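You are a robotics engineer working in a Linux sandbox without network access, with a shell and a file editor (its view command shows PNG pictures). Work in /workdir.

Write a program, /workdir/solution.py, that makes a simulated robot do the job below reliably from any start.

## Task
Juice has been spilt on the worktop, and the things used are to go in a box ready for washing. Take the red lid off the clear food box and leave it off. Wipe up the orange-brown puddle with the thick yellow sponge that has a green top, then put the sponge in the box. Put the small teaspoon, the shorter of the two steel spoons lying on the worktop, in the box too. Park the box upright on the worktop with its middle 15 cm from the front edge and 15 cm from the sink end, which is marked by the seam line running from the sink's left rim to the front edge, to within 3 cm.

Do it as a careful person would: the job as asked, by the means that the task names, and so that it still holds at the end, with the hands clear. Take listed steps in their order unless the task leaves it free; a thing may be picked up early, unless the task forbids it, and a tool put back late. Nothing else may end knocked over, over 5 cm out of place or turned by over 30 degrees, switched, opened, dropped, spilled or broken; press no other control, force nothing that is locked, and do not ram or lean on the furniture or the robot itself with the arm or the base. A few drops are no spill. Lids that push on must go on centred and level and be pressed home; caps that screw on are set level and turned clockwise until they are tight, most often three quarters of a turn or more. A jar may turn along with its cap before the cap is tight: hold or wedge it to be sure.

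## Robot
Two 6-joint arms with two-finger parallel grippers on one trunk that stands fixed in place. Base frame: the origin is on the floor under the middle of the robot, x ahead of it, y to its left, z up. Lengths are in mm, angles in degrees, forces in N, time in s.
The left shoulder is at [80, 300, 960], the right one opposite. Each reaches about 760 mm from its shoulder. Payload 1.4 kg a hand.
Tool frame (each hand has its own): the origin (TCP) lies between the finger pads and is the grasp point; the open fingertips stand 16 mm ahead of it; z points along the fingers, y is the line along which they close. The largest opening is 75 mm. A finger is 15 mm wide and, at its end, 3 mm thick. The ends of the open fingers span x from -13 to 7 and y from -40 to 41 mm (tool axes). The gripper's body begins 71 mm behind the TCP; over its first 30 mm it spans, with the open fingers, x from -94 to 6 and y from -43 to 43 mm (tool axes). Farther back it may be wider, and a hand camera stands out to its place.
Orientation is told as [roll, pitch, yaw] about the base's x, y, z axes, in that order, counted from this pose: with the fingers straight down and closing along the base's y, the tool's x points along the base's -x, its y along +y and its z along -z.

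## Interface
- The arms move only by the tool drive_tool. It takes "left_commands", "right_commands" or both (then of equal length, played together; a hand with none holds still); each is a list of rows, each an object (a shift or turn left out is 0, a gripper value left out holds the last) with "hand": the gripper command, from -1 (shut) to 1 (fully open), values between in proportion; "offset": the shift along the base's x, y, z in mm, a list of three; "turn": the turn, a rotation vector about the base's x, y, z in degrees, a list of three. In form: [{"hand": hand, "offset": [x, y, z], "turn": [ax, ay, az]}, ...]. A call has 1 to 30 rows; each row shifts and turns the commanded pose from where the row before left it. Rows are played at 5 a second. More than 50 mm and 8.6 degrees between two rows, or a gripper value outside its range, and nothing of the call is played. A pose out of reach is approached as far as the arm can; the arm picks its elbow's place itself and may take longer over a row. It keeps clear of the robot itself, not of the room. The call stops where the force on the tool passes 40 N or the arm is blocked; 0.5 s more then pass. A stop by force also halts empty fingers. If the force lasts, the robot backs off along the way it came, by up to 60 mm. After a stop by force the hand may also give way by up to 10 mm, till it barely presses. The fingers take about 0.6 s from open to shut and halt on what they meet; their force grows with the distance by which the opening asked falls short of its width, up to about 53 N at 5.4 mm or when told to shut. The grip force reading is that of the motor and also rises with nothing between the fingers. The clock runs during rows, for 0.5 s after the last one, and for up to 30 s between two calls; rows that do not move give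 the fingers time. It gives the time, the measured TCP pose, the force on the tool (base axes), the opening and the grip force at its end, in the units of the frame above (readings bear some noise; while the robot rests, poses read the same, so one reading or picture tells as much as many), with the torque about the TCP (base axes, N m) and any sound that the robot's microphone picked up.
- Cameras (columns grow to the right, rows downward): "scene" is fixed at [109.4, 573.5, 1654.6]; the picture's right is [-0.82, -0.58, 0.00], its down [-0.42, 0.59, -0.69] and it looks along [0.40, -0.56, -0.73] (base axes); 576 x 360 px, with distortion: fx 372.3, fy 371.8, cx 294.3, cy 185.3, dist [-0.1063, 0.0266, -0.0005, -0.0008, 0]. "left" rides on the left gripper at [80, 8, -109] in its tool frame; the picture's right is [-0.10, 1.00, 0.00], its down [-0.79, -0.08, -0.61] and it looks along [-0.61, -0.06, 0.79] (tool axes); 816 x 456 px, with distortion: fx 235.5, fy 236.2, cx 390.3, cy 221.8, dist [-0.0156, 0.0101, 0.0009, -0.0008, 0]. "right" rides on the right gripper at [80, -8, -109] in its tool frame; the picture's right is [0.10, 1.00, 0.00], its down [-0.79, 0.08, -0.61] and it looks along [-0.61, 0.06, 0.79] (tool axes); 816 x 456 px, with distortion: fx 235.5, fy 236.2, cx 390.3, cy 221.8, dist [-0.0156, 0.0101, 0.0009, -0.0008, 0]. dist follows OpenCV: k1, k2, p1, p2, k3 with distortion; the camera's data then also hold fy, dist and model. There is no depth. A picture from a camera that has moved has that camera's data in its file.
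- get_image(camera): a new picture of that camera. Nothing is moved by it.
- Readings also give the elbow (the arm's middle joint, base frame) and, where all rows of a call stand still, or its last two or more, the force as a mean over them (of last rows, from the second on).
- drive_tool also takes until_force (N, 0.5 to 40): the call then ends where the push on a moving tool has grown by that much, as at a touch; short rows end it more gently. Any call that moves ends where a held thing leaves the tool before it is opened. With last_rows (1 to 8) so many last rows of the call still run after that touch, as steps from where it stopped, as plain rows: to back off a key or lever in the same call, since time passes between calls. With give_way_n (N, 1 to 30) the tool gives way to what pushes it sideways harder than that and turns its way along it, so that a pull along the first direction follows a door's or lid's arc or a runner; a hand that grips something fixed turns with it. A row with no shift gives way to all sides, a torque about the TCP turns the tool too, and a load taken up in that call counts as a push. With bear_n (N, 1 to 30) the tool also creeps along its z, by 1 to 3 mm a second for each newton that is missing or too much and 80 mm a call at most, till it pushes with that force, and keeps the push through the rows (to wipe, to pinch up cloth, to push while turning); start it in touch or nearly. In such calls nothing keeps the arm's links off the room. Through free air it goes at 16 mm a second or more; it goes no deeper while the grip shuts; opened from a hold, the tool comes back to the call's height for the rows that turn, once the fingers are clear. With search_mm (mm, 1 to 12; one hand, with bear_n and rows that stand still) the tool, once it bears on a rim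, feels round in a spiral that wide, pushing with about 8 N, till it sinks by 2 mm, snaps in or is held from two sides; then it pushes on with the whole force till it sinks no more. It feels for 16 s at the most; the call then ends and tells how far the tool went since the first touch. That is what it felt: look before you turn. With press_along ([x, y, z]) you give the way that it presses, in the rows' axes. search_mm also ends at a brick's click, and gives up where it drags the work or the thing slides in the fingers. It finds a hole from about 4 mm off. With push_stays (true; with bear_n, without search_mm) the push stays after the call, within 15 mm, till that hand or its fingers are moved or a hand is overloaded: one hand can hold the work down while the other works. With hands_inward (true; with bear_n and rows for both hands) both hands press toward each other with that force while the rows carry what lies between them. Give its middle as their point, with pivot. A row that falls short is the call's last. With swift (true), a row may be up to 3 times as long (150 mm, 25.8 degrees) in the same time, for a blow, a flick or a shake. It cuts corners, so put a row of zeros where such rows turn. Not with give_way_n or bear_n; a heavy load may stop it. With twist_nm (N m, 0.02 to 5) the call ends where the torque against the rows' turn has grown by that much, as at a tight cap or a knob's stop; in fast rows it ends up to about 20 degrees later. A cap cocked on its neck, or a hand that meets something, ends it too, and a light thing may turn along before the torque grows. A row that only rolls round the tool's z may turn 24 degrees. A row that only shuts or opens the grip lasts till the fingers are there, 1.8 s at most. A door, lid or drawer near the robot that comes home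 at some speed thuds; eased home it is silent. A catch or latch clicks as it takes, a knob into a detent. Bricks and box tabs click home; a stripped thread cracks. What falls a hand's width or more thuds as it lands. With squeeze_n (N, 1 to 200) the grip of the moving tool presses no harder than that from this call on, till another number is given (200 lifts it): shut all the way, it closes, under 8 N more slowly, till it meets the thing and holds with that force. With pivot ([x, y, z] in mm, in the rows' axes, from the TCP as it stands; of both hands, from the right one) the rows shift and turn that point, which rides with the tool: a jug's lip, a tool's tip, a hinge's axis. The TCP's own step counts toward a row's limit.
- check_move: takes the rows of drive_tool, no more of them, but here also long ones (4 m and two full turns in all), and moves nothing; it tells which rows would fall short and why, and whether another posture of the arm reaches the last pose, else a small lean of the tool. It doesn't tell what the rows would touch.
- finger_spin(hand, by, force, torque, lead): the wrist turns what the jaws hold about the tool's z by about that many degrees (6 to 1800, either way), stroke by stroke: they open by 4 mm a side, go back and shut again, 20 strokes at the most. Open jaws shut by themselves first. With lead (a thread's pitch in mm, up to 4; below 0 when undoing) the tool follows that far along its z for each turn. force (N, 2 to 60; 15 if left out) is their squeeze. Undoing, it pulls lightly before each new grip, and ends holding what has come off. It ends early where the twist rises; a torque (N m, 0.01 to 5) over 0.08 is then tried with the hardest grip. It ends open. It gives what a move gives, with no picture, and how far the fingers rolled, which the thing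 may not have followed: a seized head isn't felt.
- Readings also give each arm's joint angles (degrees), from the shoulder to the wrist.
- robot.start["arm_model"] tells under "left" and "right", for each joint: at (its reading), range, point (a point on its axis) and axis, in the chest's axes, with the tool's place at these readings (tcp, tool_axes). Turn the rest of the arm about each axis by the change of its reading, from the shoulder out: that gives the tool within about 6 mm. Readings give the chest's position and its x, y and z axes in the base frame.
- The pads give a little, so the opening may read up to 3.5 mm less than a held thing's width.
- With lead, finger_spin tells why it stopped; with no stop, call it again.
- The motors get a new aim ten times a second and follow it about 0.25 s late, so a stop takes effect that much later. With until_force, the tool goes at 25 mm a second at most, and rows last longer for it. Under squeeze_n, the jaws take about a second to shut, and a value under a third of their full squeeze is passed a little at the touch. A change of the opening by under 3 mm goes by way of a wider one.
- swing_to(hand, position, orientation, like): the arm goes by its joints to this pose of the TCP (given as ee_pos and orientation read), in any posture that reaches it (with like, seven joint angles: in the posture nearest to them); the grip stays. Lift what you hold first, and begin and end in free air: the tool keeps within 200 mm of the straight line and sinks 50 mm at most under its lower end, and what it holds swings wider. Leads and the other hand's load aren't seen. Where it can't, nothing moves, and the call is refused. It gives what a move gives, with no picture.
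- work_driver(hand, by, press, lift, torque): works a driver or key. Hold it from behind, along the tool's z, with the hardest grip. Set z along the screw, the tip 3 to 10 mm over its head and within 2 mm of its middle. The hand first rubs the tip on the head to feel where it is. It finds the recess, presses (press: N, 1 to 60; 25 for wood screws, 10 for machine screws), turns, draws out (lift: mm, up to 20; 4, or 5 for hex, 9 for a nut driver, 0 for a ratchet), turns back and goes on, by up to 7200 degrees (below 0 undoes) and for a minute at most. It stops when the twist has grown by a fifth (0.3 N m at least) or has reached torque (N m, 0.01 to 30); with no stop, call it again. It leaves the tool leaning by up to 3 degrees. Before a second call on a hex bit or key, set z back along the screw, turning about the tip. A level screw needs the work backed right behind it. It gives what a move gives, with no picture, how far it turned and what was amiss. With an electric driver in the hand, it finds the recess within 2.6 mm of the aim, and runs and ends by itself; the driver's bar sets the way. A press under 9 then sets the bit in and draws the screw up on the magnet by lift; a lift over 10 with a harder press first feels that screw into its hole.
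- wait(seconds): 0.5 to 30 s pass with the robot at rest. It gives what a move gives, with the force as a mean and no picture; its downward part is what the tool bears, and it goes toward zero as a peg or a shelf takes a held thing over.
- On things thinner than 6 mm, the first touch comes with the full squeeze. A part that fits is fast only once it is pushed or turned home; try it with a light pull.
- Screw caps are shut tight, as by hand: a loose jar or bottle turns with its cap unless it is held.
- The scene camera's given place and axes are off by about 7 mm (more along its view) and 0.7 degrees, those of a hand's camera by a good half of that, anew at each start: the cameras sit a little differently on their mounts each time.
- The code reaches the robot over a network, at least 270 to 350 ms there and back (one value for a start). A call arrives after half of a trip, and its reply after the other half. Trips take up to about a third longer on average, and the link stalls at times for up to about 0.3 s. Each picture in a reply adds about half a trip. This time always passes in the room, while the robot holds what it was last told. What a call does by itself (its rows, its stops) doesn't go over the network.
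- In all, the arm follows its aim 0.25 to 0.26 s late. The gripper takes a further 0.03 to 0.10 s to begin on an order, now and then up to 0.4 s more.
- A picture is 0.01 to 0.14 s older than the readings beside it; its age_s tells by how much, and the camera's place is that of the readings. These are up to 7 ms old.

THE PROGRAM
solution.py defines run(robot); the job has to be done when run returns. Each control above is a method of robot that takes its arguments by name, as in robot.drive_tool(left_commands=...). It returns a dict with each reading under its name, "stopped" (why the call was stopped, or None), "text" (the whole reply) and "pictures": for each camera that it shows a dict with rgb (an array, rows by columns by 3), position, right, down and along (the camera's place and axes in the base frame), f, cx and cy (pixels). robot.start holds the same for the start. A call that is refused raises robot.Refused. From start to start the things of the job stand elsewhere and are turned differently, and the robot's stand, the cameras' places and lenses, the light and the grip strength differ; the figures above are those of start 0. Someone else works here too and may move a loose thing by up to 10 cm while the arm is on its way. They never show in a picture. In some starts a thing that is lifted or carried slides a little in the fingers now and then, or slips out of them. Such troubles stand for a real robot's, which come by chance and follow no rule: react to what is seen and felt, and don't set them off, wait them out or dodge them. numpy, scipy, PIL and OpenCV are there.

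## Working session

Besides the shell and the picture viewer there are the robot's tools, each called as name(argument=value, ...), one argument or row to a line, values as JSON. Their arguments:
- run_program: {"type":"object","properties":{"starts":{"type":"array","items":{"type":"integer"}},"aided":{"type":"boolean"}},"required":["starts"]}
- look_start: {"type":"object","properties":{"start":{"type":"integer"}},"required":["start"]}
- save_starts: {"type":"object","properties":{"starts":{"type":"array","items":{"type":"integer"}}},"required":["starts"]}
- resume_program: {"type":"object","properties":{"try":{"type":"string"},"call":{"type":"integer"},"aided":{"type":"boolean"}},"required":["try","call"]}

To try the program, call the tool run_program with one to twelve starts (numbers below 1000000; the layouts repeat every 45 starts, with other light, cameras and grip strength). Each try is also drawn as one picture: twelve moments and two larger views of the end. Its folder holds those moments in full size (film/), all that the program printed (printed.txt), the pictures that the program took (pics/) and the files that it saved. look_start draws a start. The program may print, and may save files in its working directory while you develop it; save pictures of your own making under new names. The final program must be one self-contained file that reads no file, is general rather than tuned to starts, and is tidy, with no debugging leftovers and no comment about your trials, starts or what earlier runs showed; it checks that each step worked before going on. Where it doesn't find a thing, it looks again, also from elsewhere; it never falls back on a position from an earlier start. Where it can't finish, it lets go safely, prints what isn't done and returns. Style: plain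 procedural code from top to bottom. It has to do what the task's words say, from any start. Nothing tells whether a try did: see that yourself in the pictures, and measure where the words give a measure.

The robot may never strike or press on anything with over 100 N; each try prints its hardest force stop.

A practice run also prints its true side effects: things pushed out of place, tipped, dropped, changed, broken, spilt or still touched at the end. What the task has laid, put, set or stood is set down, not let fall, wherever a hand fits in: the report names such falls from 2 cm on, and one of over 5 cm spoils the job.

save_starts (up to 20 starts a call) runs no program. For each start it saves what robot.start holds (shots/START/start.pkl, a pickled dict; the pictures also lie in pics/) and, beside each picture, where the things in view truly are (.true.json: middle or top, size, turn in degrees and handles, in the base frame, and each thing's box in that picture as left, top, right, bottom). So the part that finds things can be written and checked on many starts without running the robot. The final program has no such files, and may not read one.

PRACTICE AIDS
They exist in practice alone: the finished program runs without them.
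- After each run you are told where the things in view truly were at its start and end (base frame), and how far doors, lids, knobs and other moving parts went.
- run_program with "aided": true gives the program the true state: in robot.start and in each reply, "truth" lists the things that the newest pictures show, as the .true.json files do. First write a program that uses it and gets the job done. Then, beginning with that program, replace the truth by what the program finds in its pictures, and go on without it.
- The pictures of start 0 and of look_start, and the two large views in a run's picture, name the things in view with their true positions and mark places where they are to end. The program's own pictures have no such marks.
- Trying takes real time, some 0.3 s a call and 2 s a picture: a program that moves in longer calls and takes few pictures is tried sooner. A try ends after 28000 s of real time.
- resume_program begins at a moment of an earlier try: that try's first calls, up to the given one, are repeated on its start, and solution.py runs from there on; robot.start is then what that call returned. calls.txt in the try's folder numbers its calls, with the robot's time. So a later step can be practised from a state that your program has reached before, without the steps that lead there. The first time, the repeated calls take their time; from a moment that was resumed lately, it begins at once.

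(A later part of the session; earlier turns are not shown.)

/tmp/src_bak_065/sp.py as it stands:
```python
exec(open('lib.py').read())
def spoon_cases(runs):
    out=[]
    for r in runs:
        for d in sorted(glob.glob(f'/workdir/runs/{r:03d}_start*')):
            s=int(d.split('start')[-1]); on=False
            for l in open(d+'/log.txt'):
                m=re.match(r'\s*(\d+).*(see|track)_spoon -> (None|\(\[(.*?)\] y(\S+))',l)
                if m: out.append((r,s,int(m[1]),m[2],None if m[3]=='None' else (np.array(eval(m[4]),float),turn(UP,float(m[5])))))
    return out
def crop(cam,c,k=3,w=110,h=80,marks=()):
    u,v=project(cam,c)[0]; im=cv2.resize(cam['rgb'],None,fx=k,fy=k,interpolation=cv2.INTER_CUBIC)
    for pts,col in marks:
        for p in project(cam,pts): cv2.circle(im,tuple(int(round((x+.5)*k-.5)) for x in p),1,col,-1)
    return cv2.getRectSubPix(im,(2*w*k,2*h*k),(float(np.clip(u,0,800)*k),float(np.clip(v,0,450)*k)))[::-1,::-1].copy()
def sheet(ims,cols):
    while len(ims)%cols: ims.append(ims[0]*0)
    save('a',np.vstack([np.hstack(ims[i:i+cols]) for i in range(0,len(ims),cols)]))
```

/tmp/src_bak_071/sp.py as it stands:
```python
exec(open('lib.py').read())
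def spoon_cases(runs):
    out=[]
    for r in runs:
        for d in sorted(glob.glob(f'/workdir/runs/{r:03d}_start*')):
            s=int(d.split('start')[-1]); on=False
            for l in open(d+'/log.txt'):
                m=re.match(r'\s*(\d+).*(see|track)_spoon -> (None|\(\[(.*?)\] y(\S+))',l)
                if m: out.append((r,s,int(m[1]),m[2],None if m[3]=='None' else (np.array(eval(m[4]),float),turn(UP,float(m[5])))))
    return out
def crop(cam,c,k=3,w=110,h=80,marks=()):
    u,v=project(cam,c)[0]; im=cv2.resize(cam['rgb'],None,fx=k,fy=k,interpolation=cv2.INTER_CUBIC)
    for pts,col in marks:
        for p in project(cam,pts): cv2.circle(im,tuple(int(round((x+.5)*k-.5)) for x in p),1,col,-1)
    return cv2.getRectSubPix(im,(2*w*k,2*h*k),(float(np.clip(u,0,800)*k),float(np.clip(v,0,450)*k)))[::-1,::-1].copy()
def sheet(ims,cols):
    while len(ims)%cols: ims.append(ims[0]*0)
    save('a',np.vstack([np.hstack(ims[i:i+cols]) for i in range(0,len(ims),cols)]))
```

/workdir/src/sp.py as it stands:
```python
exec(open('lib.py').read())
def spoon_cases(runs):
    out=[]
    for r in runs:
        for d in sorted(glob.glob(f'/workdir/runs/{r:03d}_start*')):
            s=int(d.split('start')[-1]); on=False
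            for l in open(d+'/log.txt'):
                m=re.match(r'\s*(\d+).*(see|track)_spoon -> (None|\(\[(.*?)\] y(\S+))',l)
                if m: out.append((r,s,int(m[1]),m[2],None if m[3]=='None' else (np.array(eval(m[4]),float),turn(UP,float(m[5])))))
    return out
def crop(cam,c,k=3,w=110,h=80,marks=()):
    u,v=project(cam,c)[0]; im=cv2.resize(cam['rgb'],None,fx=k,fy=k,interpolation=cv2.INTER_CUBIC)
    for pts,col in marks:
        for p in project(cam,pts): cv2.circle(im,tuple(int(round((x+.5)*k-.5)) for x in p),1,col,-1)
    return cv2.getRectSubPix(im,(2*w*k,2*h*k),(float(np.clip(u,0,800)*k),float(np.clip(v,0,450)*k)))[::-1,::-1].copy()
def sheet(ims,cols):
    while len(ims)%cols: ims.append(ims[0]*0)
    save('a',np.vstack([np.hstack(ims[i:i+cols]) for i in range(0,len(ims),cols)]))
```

```bash
cd /workdir/src; cat b_pic.py
```

```text
# ---------------------------------------------------------------- pictures

FINGERTIPS = np.array([[7, -39.2, 15], [7, 39.2, 15.0]])
LENS = np.array([80.0, 0.0, -109.0])


def morph(mask, operation, size):
    return cv2.morphologyEx(mask.astype(np.uint8), operation, cv2.getStructuringElement(cv2.MORPH_ELLIPSE, (size, size))) > 0


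def patches(mask, least):
    count, labels, stats, _ = cv2.connectedComponentsWithStats(mask.astype(np.uint8))
    return [labels == i for i in 1 + np.argsort(-stats[1:, 4]) if stats[i, 4] >= least]


def union(masks, like):
    return np.any([np.zeros(like.shape, bool), *masks], axis=0)


def middle_pixel(mask):
    return np.argwhere(mask).mean(0)[::-1]


def camera(picture):
    """A camera's data with its picture's brightness and tints, counted from the room's pale surfaces."""
    rgb = cv2.GaussianBlur(picture["rgb"].astype(np.float32), (0, 0), 0.6)
    low, high = np.percentile(rgb[..., 1], [50, 90])
    rgb *= 200 / np.median(rgb[(rgb[..., 1] >= low) & (rgb[..., 1] <= high)], axis=0)
    r, g, b = cv2.split(np.log(rgb + 10))
    dark = morph((rgb.max(2) < 105) & (np.abs(r - g) < 0.22) & (np.abs(g - b + 0.1) < 0.3), cv2.MORPH_OPEN, 3)
    arms = union([patch for patch in patches(dark, 600) if patch[[0, -1]].any() or patch[:, [0, -1]].any()], dark)
    u, _, v = np.linalg.svd(np.array([picture["right"], picture["down"], picture["along"]], float).T)
    return {"grey": rgb.mean(2), "bright": rgb.max(2), "red": r - g, "yellow": g - b,
            "hidden": morph(morph(arms, cv2.MORPH_CLOSE, 7), cv2.MORPH_DILATE, 5),
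            "R": u @ v, "t": np.array(picture["position"], float), "dist": np.array(picture.get("dist", np.zeros(5)), float),
            "K": np.array([[picture["f"], 0, picture["cx"]], [0, picture.get("fy", picture["f"]), picture["cy"]], [0, 0, 1.0]])}


def undistort(cam, pixels):
    return cv2.undistortPoints(np.asarray(pixels, float).reshape(-1, 1, 2), cam["K"], cam["dist"]).reshape(-1, 2)


def rays(cam, pixels):
    flat = undistort(cam, pixels)
    d = np.c_[flat, np.ones(len(flat))] @ cam["R"].T
    return d / np.linalg.norm(d, axis=1)[:, None]


def on_plane(cam, pixel, z):
    d = rays(cam, pixel)[0]
    return cam["t"] + d * (z - cam["t"][2]) / min(d[2], -1e-3)


def project(cam, points):
    q = (np.asarray(points, float).reshape(-1, 3) - cam["t"]) @ cam["R"]
    x, y = np.clip(q[:, :2] / np.maximum(q[:, 2:], 1e-3), -2.5, 2.5).T
    r = x * x + y * y
    k1, k2, p1, p2, k3 = cam["dist"]
    g = 1 + r * (k1 + r * (k2 + r * k3))
    flat = np.c_[x * g + 2 * p1 * x * y + p2 * (r + 2 * x * x), y * g + p1 * (r + 2 * y * y) + 2 * p2 * x * y]
    return flat * np.diag(cam["K"])[:2] + cam["K"][:2, 2]


def sample(cam, field, points):
    """The picture's values at a table of points in space; not a number where they can't be seen."""
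    pixels = project(cam, points).astype(np.float32).reshape(len(points), -1, 2)
    return cv2.remap(np.where(cam["hidden"], np.nan, field).astype(np.float32), pixels, None, cv2.INTER_LINEAR, borderValue=np.nan)


def overhead(xs, ys, z=TOP):
    return np.stack(np.meshgrid(xs, ys, [z], indexing="ij"), -1)[:, :, 0]


def around(centre, reach, step, z=TOP):
    steps = np.arange(-reach, reach + 1, step)
    return overhead(centre[0] + steps, centre[1] + steps, z)


def silhouette(cam, points):
    mask = np.zeros(cam["grey"].shape, np.uint8)
    cv2.fillConvexPoly(mask, cv2.convexHull(project(cam, points).round().astype(np.int32)), 1)
    return mask > 0


def in_view(cam, shape, place):
    """Whether nearly all of a thing at this place would show in the picture."""
    return place is not None and np.isnan(sample(cam, cam["grey"], shape @ place[1].T + place[0])).mean() < 0.12


def slopes(cam):
    """The picture's sharp edges as complex numbers, in units of its grain; soft shadows are left out."""
    grey = np.log(cam["grey"] + 30)
    grey -= cv2.GaussianBlur(grey, (0, 0), 1.5)
    slope = cv2.Sobel(grey, -1, 1, 0) + 1j * cv2.Sobel(grey, -1, 0, 1)
    return slope / np.median(np.abs(slope[~cam["hidden"]]))


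def glitter(cam):
    """Near 1 where the picture has sharp detail, near 0 on the plain worktop."""
    grey = np.log(cam["grey"] + 30)
    slope = cv2.GaussianBlur(np.hypot(cv2.Sobel(grey, -1, 1, 0), cv2.Sobel(grey, -1, 0, 1)), (0, 0), 1.0)
    plain = np.percentile(slope[~cam["hidden"]], 30)
    return np.tanh(np.maximum(slope - 1.3 * plain, 0) / (2 * plain + 0.08))


def coloured(cam):
    return morph((np.abs(cam["yellow"]) > 0.2) | (np.abs(cam["red"]) > 0.13), cv2.MORPH_DILATE, 5)


def find_fingertips(cam, p, axes):
    """The pixels of the two open fingertips, by matching their outline."""
    grey = np.log(cam["bright"] + 15)
    shape = np.array([(-31, 35), (-21, 25), (-13, 15), (-8.7, 10), (-3.6, 3), (-2, 0.6), (0, 0), (2, 0.6), (3.3, 3),
                      (4.2, 6), (4.7, 10), (5, 15), (4.8, 25), (4.7, 35)])
    edge = np.vstack([np.linspace(a, b, 3, endpoint=False) for a, b in zip(shape, shape[1:])])
    tips = project(cam, p + FINGERTIPS @ axes.T)
    lean = 0.45 * np.arcsin((tips[1, 1] - tips[0, 1]) / np.linalg.norm(tips[1] - tips[0]))
    for k, sign in enumerate((1, -1)):
        outline = (edge * [sign, 1]) @ np.array([[np.cos(lean), np.sin(lean)], [-np.sin(lean), np.cos(lean)]])
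        tangent = np.gradient(outline, axis=0)
        normal = 1.3 * sign * np.c_[tangent[:, 1], -tangent[:, 0]] / np.linalg.norm(tangent, axis=1)[:, None]
        for span, step in ((16, 1), (1, 0.2)):
            d = np.arange(-span, span + 0.01, step)
            places = np.stack(np.meshgrid(d, d), -1).reshape(-1, 1, 2) + tips[k]
            outside, inside = (map_coordinates(grey, (places + outline + n).T[::-1], order=1) for n in (normal, -normal))
            tips[k] = places[np.minimum(outside - inside, 1.0).mean(0).argmax(), 0]
    return tips


def mount_error(cam, p, axes):
    """The shift of a hand's camera, in the tool's axes, that puts the fingertips where they are seen."""
    across = [np.eye(3) - np.outer(d, d) for d in rays(cam, find_fingertips(cam, p, axes))]
    known = np.concatenate([a @ tip for a, tip in zip(across, p + FINGERTIPS @ axes.T - cam["t"])] + [np.zeros(3)])
    return axes.T @ np.linalg.lstsq(np.vstack(across + [0.05 * np.eye(3)]), known, rcond=None)[0]


def level(cam):
    """The small turn that lays the picture's straight lines along the room's axes, and its doubt in degrees."""
    grey = cv2.createCLAHE(2.5, (8, 5)).apply(np.clip(cv2.GaussianBlur(cam["grey"], (0, 0), 0.5), 0, 255).astype(np.uint8))
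    lines = cv2.createLineSegmentDetector().detect(grey)[0]
    lines = np.zeros((0, 4)) if lines is None else lines.reshape(-1, 4)
    length = np.linalg.norm(lines[:, :2] - lines[:, 2:], axis=1)
    middle = np.clip(((lines[:, :2] + lines[:, 2:]) / 2).astype(int), 0, np.array(grey.shape[::-1]) - 1)
    keep = (length > 16) & ~morph(cam["hidden"], cv2.MORPH_DILATE, 5)[middle[:, 1], middle[:, 0]]
    if keep.sum() < 5:
        return np.eye(3), np.inf
    a, b, length = rays(cam, lines[keep, :2]), rays(cam, lines[keep, 2:]), length[keep]
    normals, middles = (v / np.linalg.norm(v, axis=1)[:, None] for v in (np.cross(a, b), a + b))
    twist, noise, index = np.eye(3), np.hypot(0.004, 0.35 / length), np.arange(len(length))
    for wide in (0.09, 0.07, 0.05, 0.035, 0.025, 0.015, 0.01, 0.005, 0.003, 0, 0):
        n = normals @ twist.T
        lever = np.sqrt(1.02 - (middles @ twist.T) ** 2)
        axis = np.abs(n / lever).argmin(1)
        error = (n / lever)[index, axis]
        slope = np.cross(n, np.eye(3)[axis]) / lever[index, axis][:, None]
        weight = (length / 30 if wide > 0.02 else 1) / ((1 + (error / np.hypot(wide, 2 * noise)) ** 2) * np.hypot(noise, wide / 3)) ** 2
        stiffness = slope.T @ (weight[:, None] * slope) + np.eye(3) / 0.05 ** 2
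        pull = slope.T @ (weight * error) + Rotation.from_matrix(twist).as_rotvec() / 0.05 ** 2
        twist = Rotation.from_rotvec(-np.linalg.solve(stiffness, pull)).as_matrix() @ twist
    return twist, np.degrees(np.linalg.eigvalsh(stiffness).min() ** -0.5)


def steady_picture(name):
    """A picture from a camera that stands where the arm's last reading has it; a stretched arm swings for a while."""
    for attempt in range(5):
        picture = STATE["robot"].get_image(camera=name)["pictures"][name]
        if name == "scene":
            break
        p, axes = read_pose(name)
        if np.linalg.norm(p + axes @ STATE["lens"][name] - picture["position"]) < 3:
            break
        STATE["reply"] = STATE["robot"].wait(seconds=0.5)
    return picture


def look(name):
    cam = camera(steady_picture(name))
    twist, doubt = level(cam)
    if doubt < 0.3:
        STATE["twist"][name] = twist
    if name != "scene":
        p, axes = read_pose(name)
        cam["t"] = p + STATE["twist"][name] @ (cam["t"] + axes @ STATE["mount"][name] - p)
    cam["R"] = STATE["twist"][name] @ cam["R"]
    return cam


def peer(side, spot, height=210, swing=0, width=75):
    """Look at a spot of the worktop from above, so that it shows below the fingertips or, with no width, below what they hold."""
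    azimuth, views = bearing(side, spot) + swing, []
    for lower in (0, 25, 50):
        for tilt in range(15, 70, 5):
            axes, sight = hand_axes(azimuth, tilt), hand_axes(azimuth, tilt + (14 if width else 5))[:, 2]
            p = np.r_[spot[:2], TOP] + sight * (height - lower) / sight[2] - axes @ LENS
            views.append((np.r_[p[:2], max(p[2], CLEAR)], axes))
    views = [view for view in views if (view[0] - BASE[side]) @ heading(bearing(side, spot)) > 220]
    if views:
        travel(side, *next((view for view in views if reachable(side, *view, 30)), views[0]), width)
    return look(side)


# ---------------------------------------------------------------- fitting shapes

def ring(length, width, radius, z):
    angle = np.radians(np.linspace(0, 90, 6) + 90 * np.arange(4)[:, None]).ravel()
    corners = np.repeat([(1, 1), (-1, 1), (-1, -1), (1, -1)], 6, axis=0) * [length / 2 - radius, width / 2 - radius]
    return np.c_[corners + radius * np.c_[np.cos(angle), np.sin(angle)], np.full(24, z)]


def rim(*size):
    """Closely spaced points round a ring, with their outward normals."""
    points = ring(*size)
    points = np.vstack([np.linspace(a, b, 1 + int(apart(a, b) / 9), endpoint=False) for a, b in zip(points, np.roll(points, -1, 0))])
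    normals = np.cross(np.roll(points, -1, 0) - np.roll(points, 1, 0), UP)
    return points, normals / np.linalg.norm(normals, axis=1)[:, None]


def hull_distance(corners, points):
    hull = corners[cv2.convexHull(corners.astype(np.float32), returnPoints=False)[:, 0]]
    edge = np.roll(hull, -1, 0) - hull
    normal = np.c_[edge[:, 1], -edge[:, 0]] / np.maximum(np.linalg.norm(edge, axis=1), 1e-9)[:, None]
    return (points @ normal.T - (hull * normal).sum(1)).max(1)


def free_outline(cam, mask):
    """The pixels on a patch's convex outline that neither a gripper nor the picture's border cuts off."""
    pixels = np.vstack([c[:, 0] for c in cv2.findContours(mask.astype(np.uint8), cv2.RETR_EXTERNAL, cv2.CHAIN_APPROX_NONE)[0]])
    flat = undistort(cam, pixels) * cam["K"][0, 0]
    hidden = morph(cam["hidden"], cv2.MORPH_DILATE, 3)
    hidden[:2] = hidden[-2:] = hidden[:, :2] = hidden[:, -2:] = True
    return pixels[(hull_distance(flat, flat) > -2) & ~hidden[pixels[:, 1], pixels[:, 0]]]


def settle(cam, shape, place, seen, give):
    """Shift and turn a convex shape till its outline runs through the seen points; gives its place and the gaps."""
    def gaps(v):
        corners = (shape @ (turn(v[3:], 1) @ place[1]).T + place[0] + v[:3] - cam["t"]) @ cam["R"]
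        return hull_distance(corners[:, :2] / np.maximum(corners[:, 2:], 5), seen) * cam["K"][0, 0] + 0.7

    def misfit(v, slack):
        gap = gaps(v)
        return np.r_[gap / np.hypot(1, gap / slack) ** 0.7, 4.5 * v / give]

    v = np.zeros(6)
    for slack in (6, 1):
        v = least_squares(misfit, v, x_scale=[1, 1, 1, 0.5, 0.5, 0.5], max_nfev=25, args=(slack,)).x
    return (place[0] + v[:3], turn(v[3:], 1) @ place[1]), gaps(v)


def fit_shape(cam, parts, shape, place, give, filled=0.6):
    """Fit a shape to the patches near its place; give is the spread allowed, in mm and degrees."""
    centre, axes = place
    near = morph(silhouette(cam, 1.35 * shape @ axes.T + centre), cv2.MORPH_DILATE, 21)
    parts = [patch for patch in parts if near[patch].mean() > 0.4]
    own = union([patch for patch in parts if patch.sum() > 0.15 * parts[0].sum()], near)
    outline = free_outline(cam, own) if own.any() else []
    drawn = silhouette(cam, shape @ axes.T + centre) & ~cam["hidden"]
    if len(outline) < 20 or not drawn.any():
        return 0.0, place
    seen = undistort(cam, outline[::1 + len(outline) // 150])
    off_centre = np.subtract(*rays(cam, [middle_pixel(own), middle_pixel(drawn)])) * np.linalg.norm(centre - cam["t"])
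    fits = []
    for shift in (0, off_centre):
        place, gaps = settle(cam, shape, (centre + shift, axes), seen, give)
        drawn = silhouette(cam, shape @ place[1].T + place[0]) & ~cam["hidden"]
        fits.append((np.mean(np.abs(gaps) < 1.8) * min(1.0, (own & drawn).sum() / (filled * drawn.sum() + 1)), place))
        if fits[0][0] > 0.92:
            break
    return max(fits, key=lambda fit: fit[0])


def placed(points, poses):
    c, s = np.cos(np.radians(poses[:, 3:])), np.sin(np.radians(poses[:, 3:]))
    x, y, z = points.T
    return np.stack([c * x - s * y, s * x + c * y, z + 0 * c], -1) + poses[:, None, :3]


def sweep(cam, score, place, spans, steps):
    """The best-scoring upright place on ever finer grids of x, y, z (along the line of sight) and yaw."""
    poses, steps, ways = np.array([[*place[0], yaw_of(place[1])]]), np.array(steps, float), np.eye(4)
    ways[2, :3] = (cam["t"] - place[0]) / max(cam["t"][2] - place[0][2], 50)
    for slack in (3.0, 2.0, 1.3, 1.0, 1.0):
        grid = np.meshgrid(*[np.arange(-(span // step), span // step + 1) * step for span, step in zip(spans, steps)])
        poses = (poses[:, None] + np.stack(grid, -1).reshape(-1, 4) @ ways).reshape(-1, 4)
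        scores = np.concatenate([score(part, slack) for part in np.array_split(poses, 1 + len(poses) // 5000)])
        poses = poses[np.argsort(-scores)[:12]]
        spans = steps = steps / 1.8
    return scores.max(), (poses[0, :3], turn(UP, poses[0, 3]))


def best_of(fits, least):
    score, place = max(fits, key=lambda fit: fit[0], default=(0.0, None))
    return place if score > least else None
```

```bash
cd /workdir/src; cat c_see.py
```

```text
# ---------------------------------------------------------------- finding things

LID = np.vstack([ring(171, 98, 30, -9.5), ring(171, 98, 30, 4), ring(166, 93, 27, 8.5), ring(172, 44, 1, -18), ring(172, 44, 1, 3)])
SPONGE = np.vstack([ring(90, 60, 6, -15.5), ring(90, 60, 6, 15.5)])
BOX = np.vstack([ring(162, 90, 30, 30), ring(138, 70, 18, -30)])


def within_reach(p):
    return min(apart(p, BASE[side]) for side in BASE) < 850


def see_marks(cam):
    """Where the seam by the sink meets the worktop's front edge."""
    xs, ys = np.arange(200.0, 600), np.arange(-560.0, 260)
    grey = np.ma.masked_invalid(sample(cam, np.log(cam["grey"] + 10), overhead(xs, ys)))
    rise = (grey[4:] - grey[:-4])[:, ys > -250]
    steps = np.ma.median(rise, axis=1).filled(0) * (rise.count(1) > 200)
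    first = steps.argmax()
    if steps[first] < 0.12:
        return None
    edge = first + 2 + max(i for i in range(25) if steps[first + i:][:1].sum() >= 0.3 * steps[first] and steps[first + i] == steps[first + i:][:3].max())
    strip = grey[edge + 8:edge + 85]
    dip = np.ma.minimum(strip[:, :-8], strip[:, 8:]) - strip[:, 4:-4]
    depth = np.ma.median(dip, axis=0).filled(0) * (dip.count(0) > 35)
    seam = depth.argmax() + 4
    sink = sample(cam, glitter(cam), overhead(xs[edge] + np.arange(90.0, 135), ys[seam] + np.arange(-70.0, 0)))
    if depth.max() < 0.015 or np.nan_to_num(sink).max(0).mean() < 0.6:
        return None
    return np.array([xs[edge] - 6, ys[seam], TOP])


def see_juice(cam, centre, reach, least):
    """The points of each patch of juice round a place, largest first."""
    grid = around(centre, reach, 1.5)
    red, yellow, bright = (sample(cam, cam[name], grid) for name in ("red", "yellow", "bright"))
    juice = (yellow > 0.19) & (red > 0.4 * yellow) & (red < 1.1 * yellow) & (bright > 135) & (grid[..., 0] > STATE["corner"][0] + 10)
    return [grid[patch] for patch in patches(juice, least / 2.25)]


def see_puddle(cam):
    """The middle of the puddle and its points, if it lies wholly in view."""
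    for points in see_juice(cam, STATE["corner"] + [200, 300, 0], 290, 1500)[:1]:
        grid = around(points.mean(0), 0.55 * np.ptp(points, axis=0).max(), 3)
        if np.isnan(sample(cam, cam["grey"], grid)).mean() < 0.03:
            return points.mean(0), points
    return None


def lid_patches(cam):
    return patches((cam["red"] > 0.22) & (cam["yellow"] < 0.42 * cam["red"]) & (cam["bright"] > 60) & ~cam["hidden"], 50)


def track_lid(cam, place, give=(60, 60, 20, 0.7, 0.7, 30)):
    return best_of([fit_shape(cam, lid_patches(cam), LID, place, give)], 0.6)


def askew(lid):
    return apart(lid[0], STATE["box"][0]) > 32


def track_askew_lid(cam, place):
    lid = track_lid(cam, place, (60, 60, 20, 6, 6, 30))
    return lid if lid and askew(lid) else None


def track_lid_edge(cam, place):
    """Seen square from the side, the lid hardly shows how it is turned."""
    return track_lid(cam, place, (60, 60, 20, 3, 3, 2))


def track_tipped_lid(cam, place):
    """From beneath the box, only a strip of the lid shows."""
    return best_of([fit_shape(cam, lid_patches(cam), LID, place, (20, 20, 15, 2, 2, 4), 0.08)], 0.6)


def see_lid(cam):
    """The red lid: on the box, on the worktop, or leaning."""
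    parts, fits = lid_patches(cam), []
    for patch in parts[:2]:
        for z, lean, sway, count in ((59, 0, 2, 4), (13, 0, 2, 4), (42, 28, 15, 8)):
            seed = on_plane(cam, middle_pixel(patch), TOP + z)
            if within_reach(seed) and not best_of(fits, 0.85):
                places = [(seed, turn(UP, 45 * k) @ turn([0, 1, 0], lean)) for k in range(count)]
                fits += [fit_shape(cam, parts, LID, place, (60, 60, 8, sway, sway, 30)) for place in places]
    place = best_of(fits, 0.7)
    if not in_view(cam, LID, place):
        return None
    return place if place[1][0, 0] > 0 else (place[0], place[1] * [-1, -1, 1])


def sponge_colours(cam):
    green = (cam["red"] < -0.13) & (cam["yellow"] > -0.13) & ~cam["hidden"]
    return green, (cam["yellow"] > 0.36) & (cam["red"] < 0.36 * cam["yellow"]) & ~green & ~cam["hidden"]


def fit_sponge(cam, parts, place, give):
    """Fit the sponge's outline, and score how well its green and yellow layers match; z points to the green one."""
    score, (centre, axes) = fit_shape(cam, parts, SPONGE, place, give)
    green, yellow = sponge_colours(cam)
    fits = []
    for axes in (axes, axes * [1, -1, -1]):
        top, foam = (silhouette(cam, np.clip(SPONGE, [-45, -30, low], [45, 30, high]) @ axes.T + centre) & ~cam["hidden"]
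                     for low, high in ((7, 16), (-16, 7)))
        top, foam = (top, foam & ~top) if (cam["t"] - centre) @ axes[:, 2] > 7 else (top & ~foam, foam)
        match = min((top & green).sum() / (top.sum() + 1), (foam & yellow).sum() / (foam.sum() + 1))
        fits.append((score * match ** 0.5, (centre, axes)))
    return max(fits, key=lambda fit: fit[0])


def sponge_patches(cam):
    """Green and yellow patches, without the thin streaks that they cast on the sink's rim."""
    green, yellow = sponge_colours(cam)
    parts = patches(morph(green | yellow, cv2.MORPH_CLOSE, 5), 40)
    return patches(union([morph(patch, cv2.MORPH_OPEN, 1 + 2 * int(patch.sum() ** 0.5 / 15)) for patch in parts], green), 40)


def track_sponge(cam, place):
    """In deep shadow the foam doesn't look yellow, so the green layer is also fitted alone."""
    give = (40, 40, 10, 3, 3, 30)
    top = fit_shape(cam, patches(sponge_colours(cam)[0], 40), np.maximum(SPONGE, [-45, -30, 7]), place, give)
    place = best_of([fit_sponge(cam, sponge_patches(cam), place, give), top], 0.5)
    return place and upright(place)


def see_sponge(cam):
    """The yellow and green sponge: lying flat, or else on a side, on an end or leaning."""
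    (green, yellow), parts, fits = sponge_colours(cam), sponge_patches(cam), []
    for patch in [patch for patch in parts if min(green[patch].mean(), yellow[patch].mean()) > 0.04][:3]:
        for z, lie, lean in ((16, np.eye(3), 0.7), (30, turn([1, 0, 0], 90), 0.7), (45, turn([0, 1, 0], 90), 0.7), (40, turn([0, 1, 0], 60), 30)):
            seed = on_plane(cam, middle_pixel(patch), TOP + z)
            if within_reach(seed) and not best_of(fits, 0.85):
                fits += [fit_sponge(cam, parts, (seed, turn(UP, yaw) @ lie), (40, 40, 8, lean, lean, 30)) for yaw in range(0, 180 if lean < 1 else 360, 45)]
    place = best_of(fits, 0.6)
    return place if in_view(cam, SPONGE, place) else None


def sits_level(cam):
    """Whether the sponge in the camera's hand has its green layer squarely over the yellow one."""
    green, yellow = sponge_colours(cam)
    for foam in patches(yellow, 1500)[:1]:
        for top in patches(green & morph(foam, cv2.MORPH_DILATE, 61), 300)[:1]:
            across, along = middle_pixel(top) - middle_pixel(foam)
            return abs(across) < 0.45 * along
    return False


def fit_box(cam, place, reach, swing):
    """The clear box shows as an outline inside which the worktop looks less yellow."""
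    points, normals = (np.vstack(parts) for parts in zip(rim(162, 90, 30, 27), rim(138, 70, 18, -28)))
    field = np.where(coloured(cam), np.nan, cam["yellow"])

    def score(poses, slack):
        outside, inside = (sample(cam, field, placed(points + way * slack * normals, poses)) for way in (2.2, -2.2))
        return np.nan_to_num(np.tanh((outside - inside) / 0.04)).mean(1) - ((poses[:, 2] - place[0][2]) / 70) ** 2

    return sweep(cam, score, place, (reach, reach, 16, swing), (8, 8, 8, 6))


def track_box(cam, place):
    return best_of([fit_box(cam, place, 24, 12)], 0.16)


def see_box(cam):
    centre, axes = STATE["box"]
    return best_of([fit_box(cam, (np.r_[centre[:2], TOP + 33], axes), 120, 48)], 0.2)


def see_load(cam, box):
    """The square millimetres of the sponge's top that show in the box, and those that the teaspoon covers."""
    green = sample(cam, sponge_colours(cam)[0], overhead(np.arange(-70.0, 71), np.arange(-34.0, 35), 6) @ box[1].T + box[0]) > 0.5
    top = np.zeros(green.shape, np.uint8)
    if green.any():
        cv2.fillConvexPoly(top, cv2.convexHull(np.argwhere(green)[:, ::-1].astype(np.int32)), 1)
    return green.sum(), (morph(top, cv2.MORPH_ERODE, 7) & ~green).sum()


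def spoon_outline():
    """Points round the teaspoon, whose x axis points to its bowl, counted from the worktop under its middle."""
    x, angle = np.linspace(-68, 22, 16), np.radians(np.linspace(-165, 165, 20))
    side = np.c_[x, np.interp(x, [-40, 22], [4.6, 2.3]), np.interp(x, [-55, -30, 0, 15, 25], [2.5, 5.5, 11, 12, 11])]
    bowl = np.c_[47 + 23 * np.cos(angle), 14.5 * np.sin(angle), np.full(20, 10)]
    return np.vstack([side * [1, -1, 1], bowl, side[::-1], [[-70, y, 2.5] for y in (3, 0, -3)]])


def fit_spoon(cam, place):
    """Lay the teaspoon's outline along the picture's sharp edges; soft ones are shadows."""
    slope, scale = slopes(cam), cam["K"][0, 0] / np.linalg.norm(cam["t"] - place[0])
    grain = slope ** 2 / (np.abs(slope) ** 2 + 10) * ~morph(cam["hidden"], cv2.MORPH_DILATE, 5)

    def score(poses, slack):
        points = placed(spoon_outline(), poses)
        way = np.gradient((project(cam, points) @ [1, 1j]).reshape(len(poses), -1), axis=1) ** 2
        real, imag = (sample(cam, cv2.GaussianBlur(part, (0, 0), 0.5 * slack * scale), points) for part in (grain.real, grain.imag))
        edges = np.nan_to_num(-(real * way.real + imag * way.imag) / (np.abs(way) + 1e-9), nan=0.15)
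        return edges.mean(1) - ((poses[:, 2] - TOP - 4) / 80) ** 2

    return sweep(cam, score, place, (27, 27, 24, 12), (3, 3, 6, 3))


def track_spoon(cam, place):
    return best_of([fit_spoon(cam, place)], 0.22)


def spoon_at(cam, detail, bowl):
    """How much like a spoon with its bowl here the picture looks; with that spoon's place and its length."""
    axis = np.c_[np.arange(-200.0, 80, 2), np.zeros(140), np.interp(np.arange(-200, 80, 2), [-100, -40], [2.5, 10])]
    handle, halo = axis[48:80:3], np.array([42 * heading(angle) for angle in range(-140, 141, 20)])
    poses = np.array([[bowl[0] + x, bowl[1] + y, TOP, yaw] for yaw in range(0, 360, 2) for x in (-3, 3) for y in (-3, 3)])
    parts = (handle[:5], handle[5:], handle + [0, 20, 0], handle - [0, 20, 0], halo)
    end, neck, left, right, halo = (np.nan_to_num(sample(cam, detail, placed(part, poses)), nan=0.4).mean(1) for part in parts)
    scores = np.minimum(end, neck) - (left + right + halo) / 2
    best = poses[[scores.argmax()]]
    lines = np.vstack([placed(axis + [0, y, 0], best) for y in (-3, 0, 3)])
    plain = np.flatnonzero(np.nan_to_num(sample(cam, detail, lines), nan=1).max(0) < 0.45)
    tail, tip = lines[1, [max(plain[plain < 52], default=0), min(plain[plain > 100], default=-1)]]
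    length = apart(tail, tip) * (1 - 6 / max(apart(*project(cam, [tail, tip])), 7))
    sides = np.vstack([placed(handle + [0, y, 0], best) for y in (-20, 20)])
    step = np.ptp(np.nan_to_num(sample(cam, np.log(cam["grey"] + 30) + cam["red"], sides), nan=5.2).mean(1))
    return scores.max() - 1.5 * step, (np.r_[(tail + tip)[:2] / 2, TOP], turn(UP, best[0, 3])), length


def see_spoon(cam):
    """Try each glittering spot of the worktop as the bowl of a spoon that has the teaspoon's length."""
    grid = overhead(STATE["corner"][0] + np.arange(10, 520, 2), STATE["corner"][1] + np.arange(80, 770, 2), TOP + 8)
    centre, axes = track_box(cam, STATE["box"]) or STATE["box"]
    detail = np.tanh(np.maximum(cv2.GaussianBlur(np.abs(slopes(cam)), (0, 0), 1.0) - 1.2, 0) / 1.5)
    detail *= ~morph(silhouette(cam, BOX @ axes.T + centre), cv2.MORPH_DILATE, 7)
    spots = cv2.GaussianBlur(np.nan_to_num(sample(cam, detail, grid)), (0, 0), 5)
    steep = cam["t"][2] - TOP > 0.4 * np.linalg.norm(grid - cam["t"], axis=2)
    bowls = grid[(spots == cv2.dilate(spots, np.ones((15, 15)))) & (spots > 0.65) & steep]
    spoons = [spoon_at(cam, detail, bowl) for bowl in bowls]
    place = best_of([(score, place) for score, place, length in spoons if 125 < length < 170], 0.55)
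    return track_spoon(cam, place) if in_view(cam, spoon_outline(), place) else None


def see_room_for_lid(cam):
    """The clearest place for the lid and the hand that lays it, well to the left of the work."""
    corner, step = STATE["corner"], 5.0
    grid = overhead(corner[0] + np.arange(-100, 400, step), corner[1] + np.arange(400, 1150, step))
    taken = ~(sample(cam, np.maximum(glitter(cam), coloured(cam)), grid) < 0.6) & (grid[..., 0] > corner[0] + 12)
    room = step * cv2.distanceTransform((~morph(taken, cv2.MORPH_OPEN, 2)).astype(np.uint8), cv2.DIST_L2, 3)
    needed = np.vstack([rim(171, 98, 30, 0)[0], rim(110, 40, 10, 0)[0], [[-70, -65, 0]]])
    poses = np.array([[corner[0] + x, corner[1] + y, TOP + 13, 0] for x in range(115, 220, 10) for y in range(700, 1000, 5)])
    cells = ((placed(needed, poses) - grid[0, 0])[..., :2] / step).T
    scores = np.minimum(map_coordinates(room, cells, order=1).min(0), 22) - 0.01 * (poses[:, 1] - corner[1] - 700)
    places = [(p[:3], turn(UP, p[3])) for p in poses]
    return best_of([fit for fit in zip(scores, places) if reachable("left", *holding(fit[1], LID_LAY, (-40, -25, 0)))], 12)


def find(name, side, see, spot, width=75):
    """Look for a thing at a spot, then from elsewhere and all round it, also by the other cameras."""
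    views = [((0, 0), 210, 0), ((0, 0), 260, -25), ((0, 0), 260, 25), ((-110, 0), 210, 0), ((90, 0), 210, 0),
             ((0, 120), 210, 0), ((0, -120), 210, 0), ((-100, 120), 240, 0), ((-100, -120), 240, 0)]
    hint = None
    for number, (shift, height, swing) in enumerate(views):
        cam = peer(side, spot[:2] + shift, height, swing, width)
        found = see(cam)
        if found is None and hint and name == "teaspoon":
            found = best_of([fit_spoon(cam, hint)], 0.35)
        if found is not None:
            return found
        if number in (1, 4) and name in ("lid", "sponge", "teaspoon"):
            hint = next(filter(None, (see(look(other)) for other in ("scene", *BASE) if other != side)), hint)
            spot = hint[0] if hint else spot
    raise RuntimeError("the " + name + " was not found")
```

```bash
cd /workdir/src; cat lg.sh; cat t39.py; ls /workdir | head -30; sh lg.sh 078 114 55 100; ls -d /workdir/*/078* 2>/dev/null
```

```text
# lg.sh run start from to keep
python3 - "$@" <<'P'
import sys,re,glob
a=sys.argv[1:]+['']*5
lo,hi=int(a[2] or 0),int(a[3] or 9999); last={}; s=''
for l in open(glob.glob(f'/workdir/runs/{int(a[0]):03d}_start{a[1]}/log.txt')[0]):
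    n=int(l.split()[0]); l=re.sub(r' +',' ',l.strip()).replace(', ',',')
    if ' score ' in l: s=' s'+l.split()[-1][1:]; continue
    if ' look ' in l:
        def f(m):
            t=re.sub(r' y t$| t0$','',m.group(0).replace('.0','')); k=t[:3]
            if last.get(k)==t: return ''
            last[k]=t; return t
        l=re.sub(r'(lid|food |spong|teasp)\[.*?\] y\S* t\S*',f,l); l=re.sub(' +',' ',l)
        pend=l.strip()
        if lo<=n<=hi: print(('\n' if 1 else '')+pend,end='')
        continue
    if lo<=n<=hi:
        if re.match(r'\d+ \d+ (see|track)_',l): print(' |',re.sub(r'^\d+ \d+ (see_|track_)','',l).replace(' -> ','=').replace(' s0)',')')+s,end='')
        else: print('\n'+l[:110],end='')
    s=''
print()
P
exec(open('sp.py').read())
for r in map(int,sys.argv[1:]):
  for d in sorted(glob.glob(f'/workdir/runs/{r:03d}_start*')):
    s=int(d.split('start')[-1]); L=open(d+'/log.txt').read().split('\n')
    for i,l in enumerate(L):
        if 'shift_lid -> (' in l:
            n=int(l.split()[0]); nx=next(x for x in L[i:] if ' look ' in x); pv=next(x for x in L[i::-1] if ' look ' in x)
            T=pickle.load(open(d+'/cam_%03d.pkl'%int(nx.split()[0]),'rb'))['truth']; T0=pickle.load(open(d+'/cam_%03d.pkl'%int(pv.split()[0]),'rb'))['truth']
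            if 'food box' not in T: T['food box']=T0['food box']
            J={}
            for x in open(d+'/joints.txt'):
                m=re.match(r'(\d+) (\w+) rows (\d+).* p (\[.*?\]) F',x); J[int(m[1]),m[2]]=(int(m[3]),np.array(eval(m[4])))
            k=[k for k in range(n-8,n) if (k,'left') in J and (k,'right') in J]
            A=turn(UP,T['food box']['yaw']); off=(np.array(T['lid']['centre'])-T['food box']['centre'])@A
            sep=[((J[j,'left'][1]-J[j,'right'][1])@A).round().astype(int).tolist() for j in k]
            mv=[((J[k[1],h][1]-J[k[0],h][1])@A).round().astype(int).tolist() for h in BASE]
            print(r,s,'off',off.round().astype(int).tolist(),'dyaw',int(T['lid']['yaw']-T['food box']['yaw']),'t',T['lid'].get('tilt'),'sep',sep[0],sep[1][1],'moves',mv)
__pycache__
dev
pics
runs
shots
solution.py
src
start0
v

56 92 grip left 50 -> 49.6 f0.2 at [448,23,986]
57 94 pop_lid -> ([495,53,967] y-29 s0)
57 94 > shift_lid(([495,53,967] y-29 s0))
61 102 look left [548,153,1021] lid[504,57,961] y-33 food [504,56,930] y-33 | lid=([495,55,970] y-34) s.99
64 106 look left [544,128,975] | lid=([497,52,970] y-34) s.91
68 112 look right [432,-41,1027] | lid=([503,63,970] y-34) s.00
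71 115 look right [456,-9,982] | lid=([505,62,971] y-34 s1) s.00
75 120 look left [535,104,974] lid[506,57,961] y-34 food [506,57,930] y-34
76 120 look right [470,9,980]
76 120 SQUEEZED
79 129 !! ['left'] heard: snap
81 132 shift_lid -> ([459,92,974] y-34 s0)
82 135 > lay_lid_aside(([459,92,974] y-34 s0),([502,555,913] y0 s0))
82 135 > pinch_lid(([459,92,974] y-34 s0),([-40,-49,2] y127 s80),8,track_askew_lid)
86 143 look left [329,35,1036] food [505,57,930] y-34 | lid=([495,50,966] y-34) s.00
89 148 look left [380,99,1030] | lid=([504,49,964] y-34 s1) s.98
89 148 > shift_lid(([504,49,964] y-34 s0))
93 156 look left [570,142,1016] | lid=([497,54,969] y-35) s.99
96 160 look left [545,127,973] | lid=([500,53,970] y-34) s.88
100 166 look right [437,-40,1026] | lid=([504,64,969] y-34) s.98
/workdir/runs/078_start105
/workdir/runs/078_start114
/workdir/runs/078_start121
/workdir/runs/078_start131
/workdir/runs/078_start135
/workdir/runs/078_start137
/workdir/runs/078_start142
/workdir/runs/078_start143
/workdir/runs/078_start144
/workdir/runs/078_start147
/workdir/runs/078_start152
/workdir/runs/078_start156
```

```bash
cd /workdir/src; python3 t39.py 76 78; grep -E '^(7[2-9]|80) ' ../runs/078_start114/joints.txt | sed 's/read .* p / p /' | cut -c1-190
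```

```text
76 103 off [-61, -4, 34] dyaw 3 t 11 sep [9, 127, -8] 126 moves [[-56, -5, 15], [-53, -3, 2]]
76 104 off [-56, 0, 32] dyaw 0 t 7 sep [8, 132, -7] 132 moves [[-54, -1, 7], [-54, -1, 7]]
76 105 off [-59, 0, 32] dyaw 1 t 7 sep [-1, 109, -4] 111 moves [[-55, -1, 14], [-55, -3, 2]]
76 106 off [-58, -7, 34] dyaw 6 t 11 sep [7, 114, -13] 111 moves [[-56, -7, 16], [-51, -3, 3]]
76 110 off [-54, -5, 35] dyaw 4 t 11 sep [-10, 121, 4] 120 moves [[-56, -7, 17], [-50, -7, 4]]
76 114 off [-56, 1, 32] dyaw 0 t 7 sep [4, 115, -1] 115 moves [[-55, 1, 7], [-55, 0, 6]]
76 118 off [-54, -2, 35] dyaw 1 t 10 sep [7, 120, -10] 118 moves [[-56, -1, 18], [-55, 0, 4]]
76 121 off [-59, -4, 34] dyaw 3 t 11 sep [4, 124, -8] 122 moves [[-55, -6, 16], [-51, -3, 3]]
76 125 off [-56, -1, 35] dyaw 1 t 10 sep [-2, 118, 3] 118 moves [[-54, -1, 17], [-56, -1, 4]]
76 94 off [-60, -3, 34] dyaw 3 t 11 sep [2, 123, -6] 123 moves [[-55, -5, 14], [-55, -5, 2]]
76 95 off [-58, -4, 34] dyaw 3 t 11 sep [-9, 119, 11] 117 moves [[-55, -6, 15], [-56, -5, 1]]
76 96 off [-59, -4, 34] dyaw 3 t 11 sep [4, 125, -1] 127 moves [[-54, -5, 14], [-53, -6, 8]]
78 105 off [-56, -3, 34] dyaw 3 t 11 sep [-1, 110, -5] 110 moves [[-56, -3, 14], [-55, -4, 0]]
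78 114 off [1, 1, 31] dyaw 0 t 0 sep [1, 115, -6] 76 moves [[-60, -20, 17], [-55, 19, 24]]
78 114 off [0, 0, 31] dyaw 0 t 0 sep [5, 116, -7] 83 moves [[-58, -15, 11], [-54, 18, 23]]
78 121 off [-58, -2, 34] dyaw 2 t 11 sep [2, 124, -6] 123 moves [[-54, -6, 12], [-56, -5, 2]]
78 131 off [-60, -5, 34] dyaw 4 t 11 sep [-15, 123, 11] 124 moves [[-54, -5, 13], [-56, -6, 4]]
78 135 off [-58, -3, 34] dyaw 2 t 11 sep [-9, 121, 5] 120 moves [[-55, -5, 17], [-53, -4, 3]]
78 137 off [-53, -7, 35] dyaw 3 t 11 sep [8, 118, -14] 116 moves [[-58, -4, 15], [-51, -3, 3]]
78 142 off [-58, -5, 34] dyaw 5 t 11 sep [3, 122, -12] 120 moves [[-57, -6, 18], [-52, -4, 4]]
78 143 off [-52, -6, 35] dyaw 4 t 11 sep [4, 116, -15] 113 moves [[-55, -2, 17], [-51, 0, 3]]
78 144 off [-56, -1, 32] dyaw 1 t 7 sep [3, 120, -5] 121 moves [[-54, -2, 8], [-55, -3, 7]]
78 147 off [-58, -3, 34] dyaw 2 t 11 sep [2, 123, -6] 123 moves [[-57, -3, 13], [-54, -3, 6]]
78 152 off [-52, 0, 32] dyaw 1 t 7 sep [12, 123, -17] 123 moves [[-53, -4, 13], [-56, -3, 2]]
78 156 off [-60, -7, 34] dyaw 5 t 11 sep [13, 136, -22] 134 moves [[-55, -8, 12], [-55, -5, 4]]
72 right rows 2 aim [ 32.1  20.6  93.2  18.1  19.9 -16.3] q [ 31.9  20.1  93.5  17.4  19.6 -16.5]  p [469, 6, 979] F [-5, -4, -2]
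73 right rows 1 aim [ 32.1  19.4  94.2  18.1  19.8 -16.4] q [ 31.9  20.   93.6  17.7  19.5 -16.4]  p [468, 6, 979] F [6, 3, 2]
74 left rows 5 aim [ -5.5  37.7  92.2  -2.8 -68.2 -54.2] q [ -3.5  38.4  91.1  -4.9 -66.  -54.3]  p [535, 104, 974] F [8, 4, 0]
74 right rows 5 aim [ 33.   21.8  90.5  14.4  19.8 -16. ] q [ 32.3  20.9  91.8  18.9  19.  -16.2]  p [470, 9, 980] F [-8, -8, -1]
77 left rows 18 aim [ -1.2  29.3 104.5   0.4 -71.7 -47.4] q [ -1.4  27.8 104.3  -1.9 -71.7 -49.1]  p [474, 121, 991] F [0, 1, 3]
77 right rows 18 aim [ 40.1  17.2  96.2  12.1  14.1 -11.1] q [ 40.   16.6  95.7  12.4  14.1 -11.4]  p [435, 56, 1004] F [1, 0, 2]
78 left rows 3 aim [  0.4  29.4 103.1  -0.3 -68.5 -47.2] q [  0.1  28.7 102.7  -0.8 -69.2 -47.8]  p [489, 134, 986] F [4, 1, 0]
78 right rows 3 aim [ 39.3  15.8  97.   17.4  13.4 -11.1] q [ 39.6  16.   96.5  15.5  13.6 -11.1]  p [428, 44, 995] F [3, 3, 1]
79 left rows 2 aim [  3.5  32.8  93.9  10.5 -71.9 -40.8] q [  3.4  31.8  94.    9.3 -71.5 -41.4]  p [509, 159, 997] F [2, 0, 1]
80 right rows 2 aim [ 38.1   9.1 103.5  17.2  15.  -12.3] q [ 38.3   9.8 103.   17.2  14.8 -12.1]  p [407, 17, 995] F [4, 4, 1]
```

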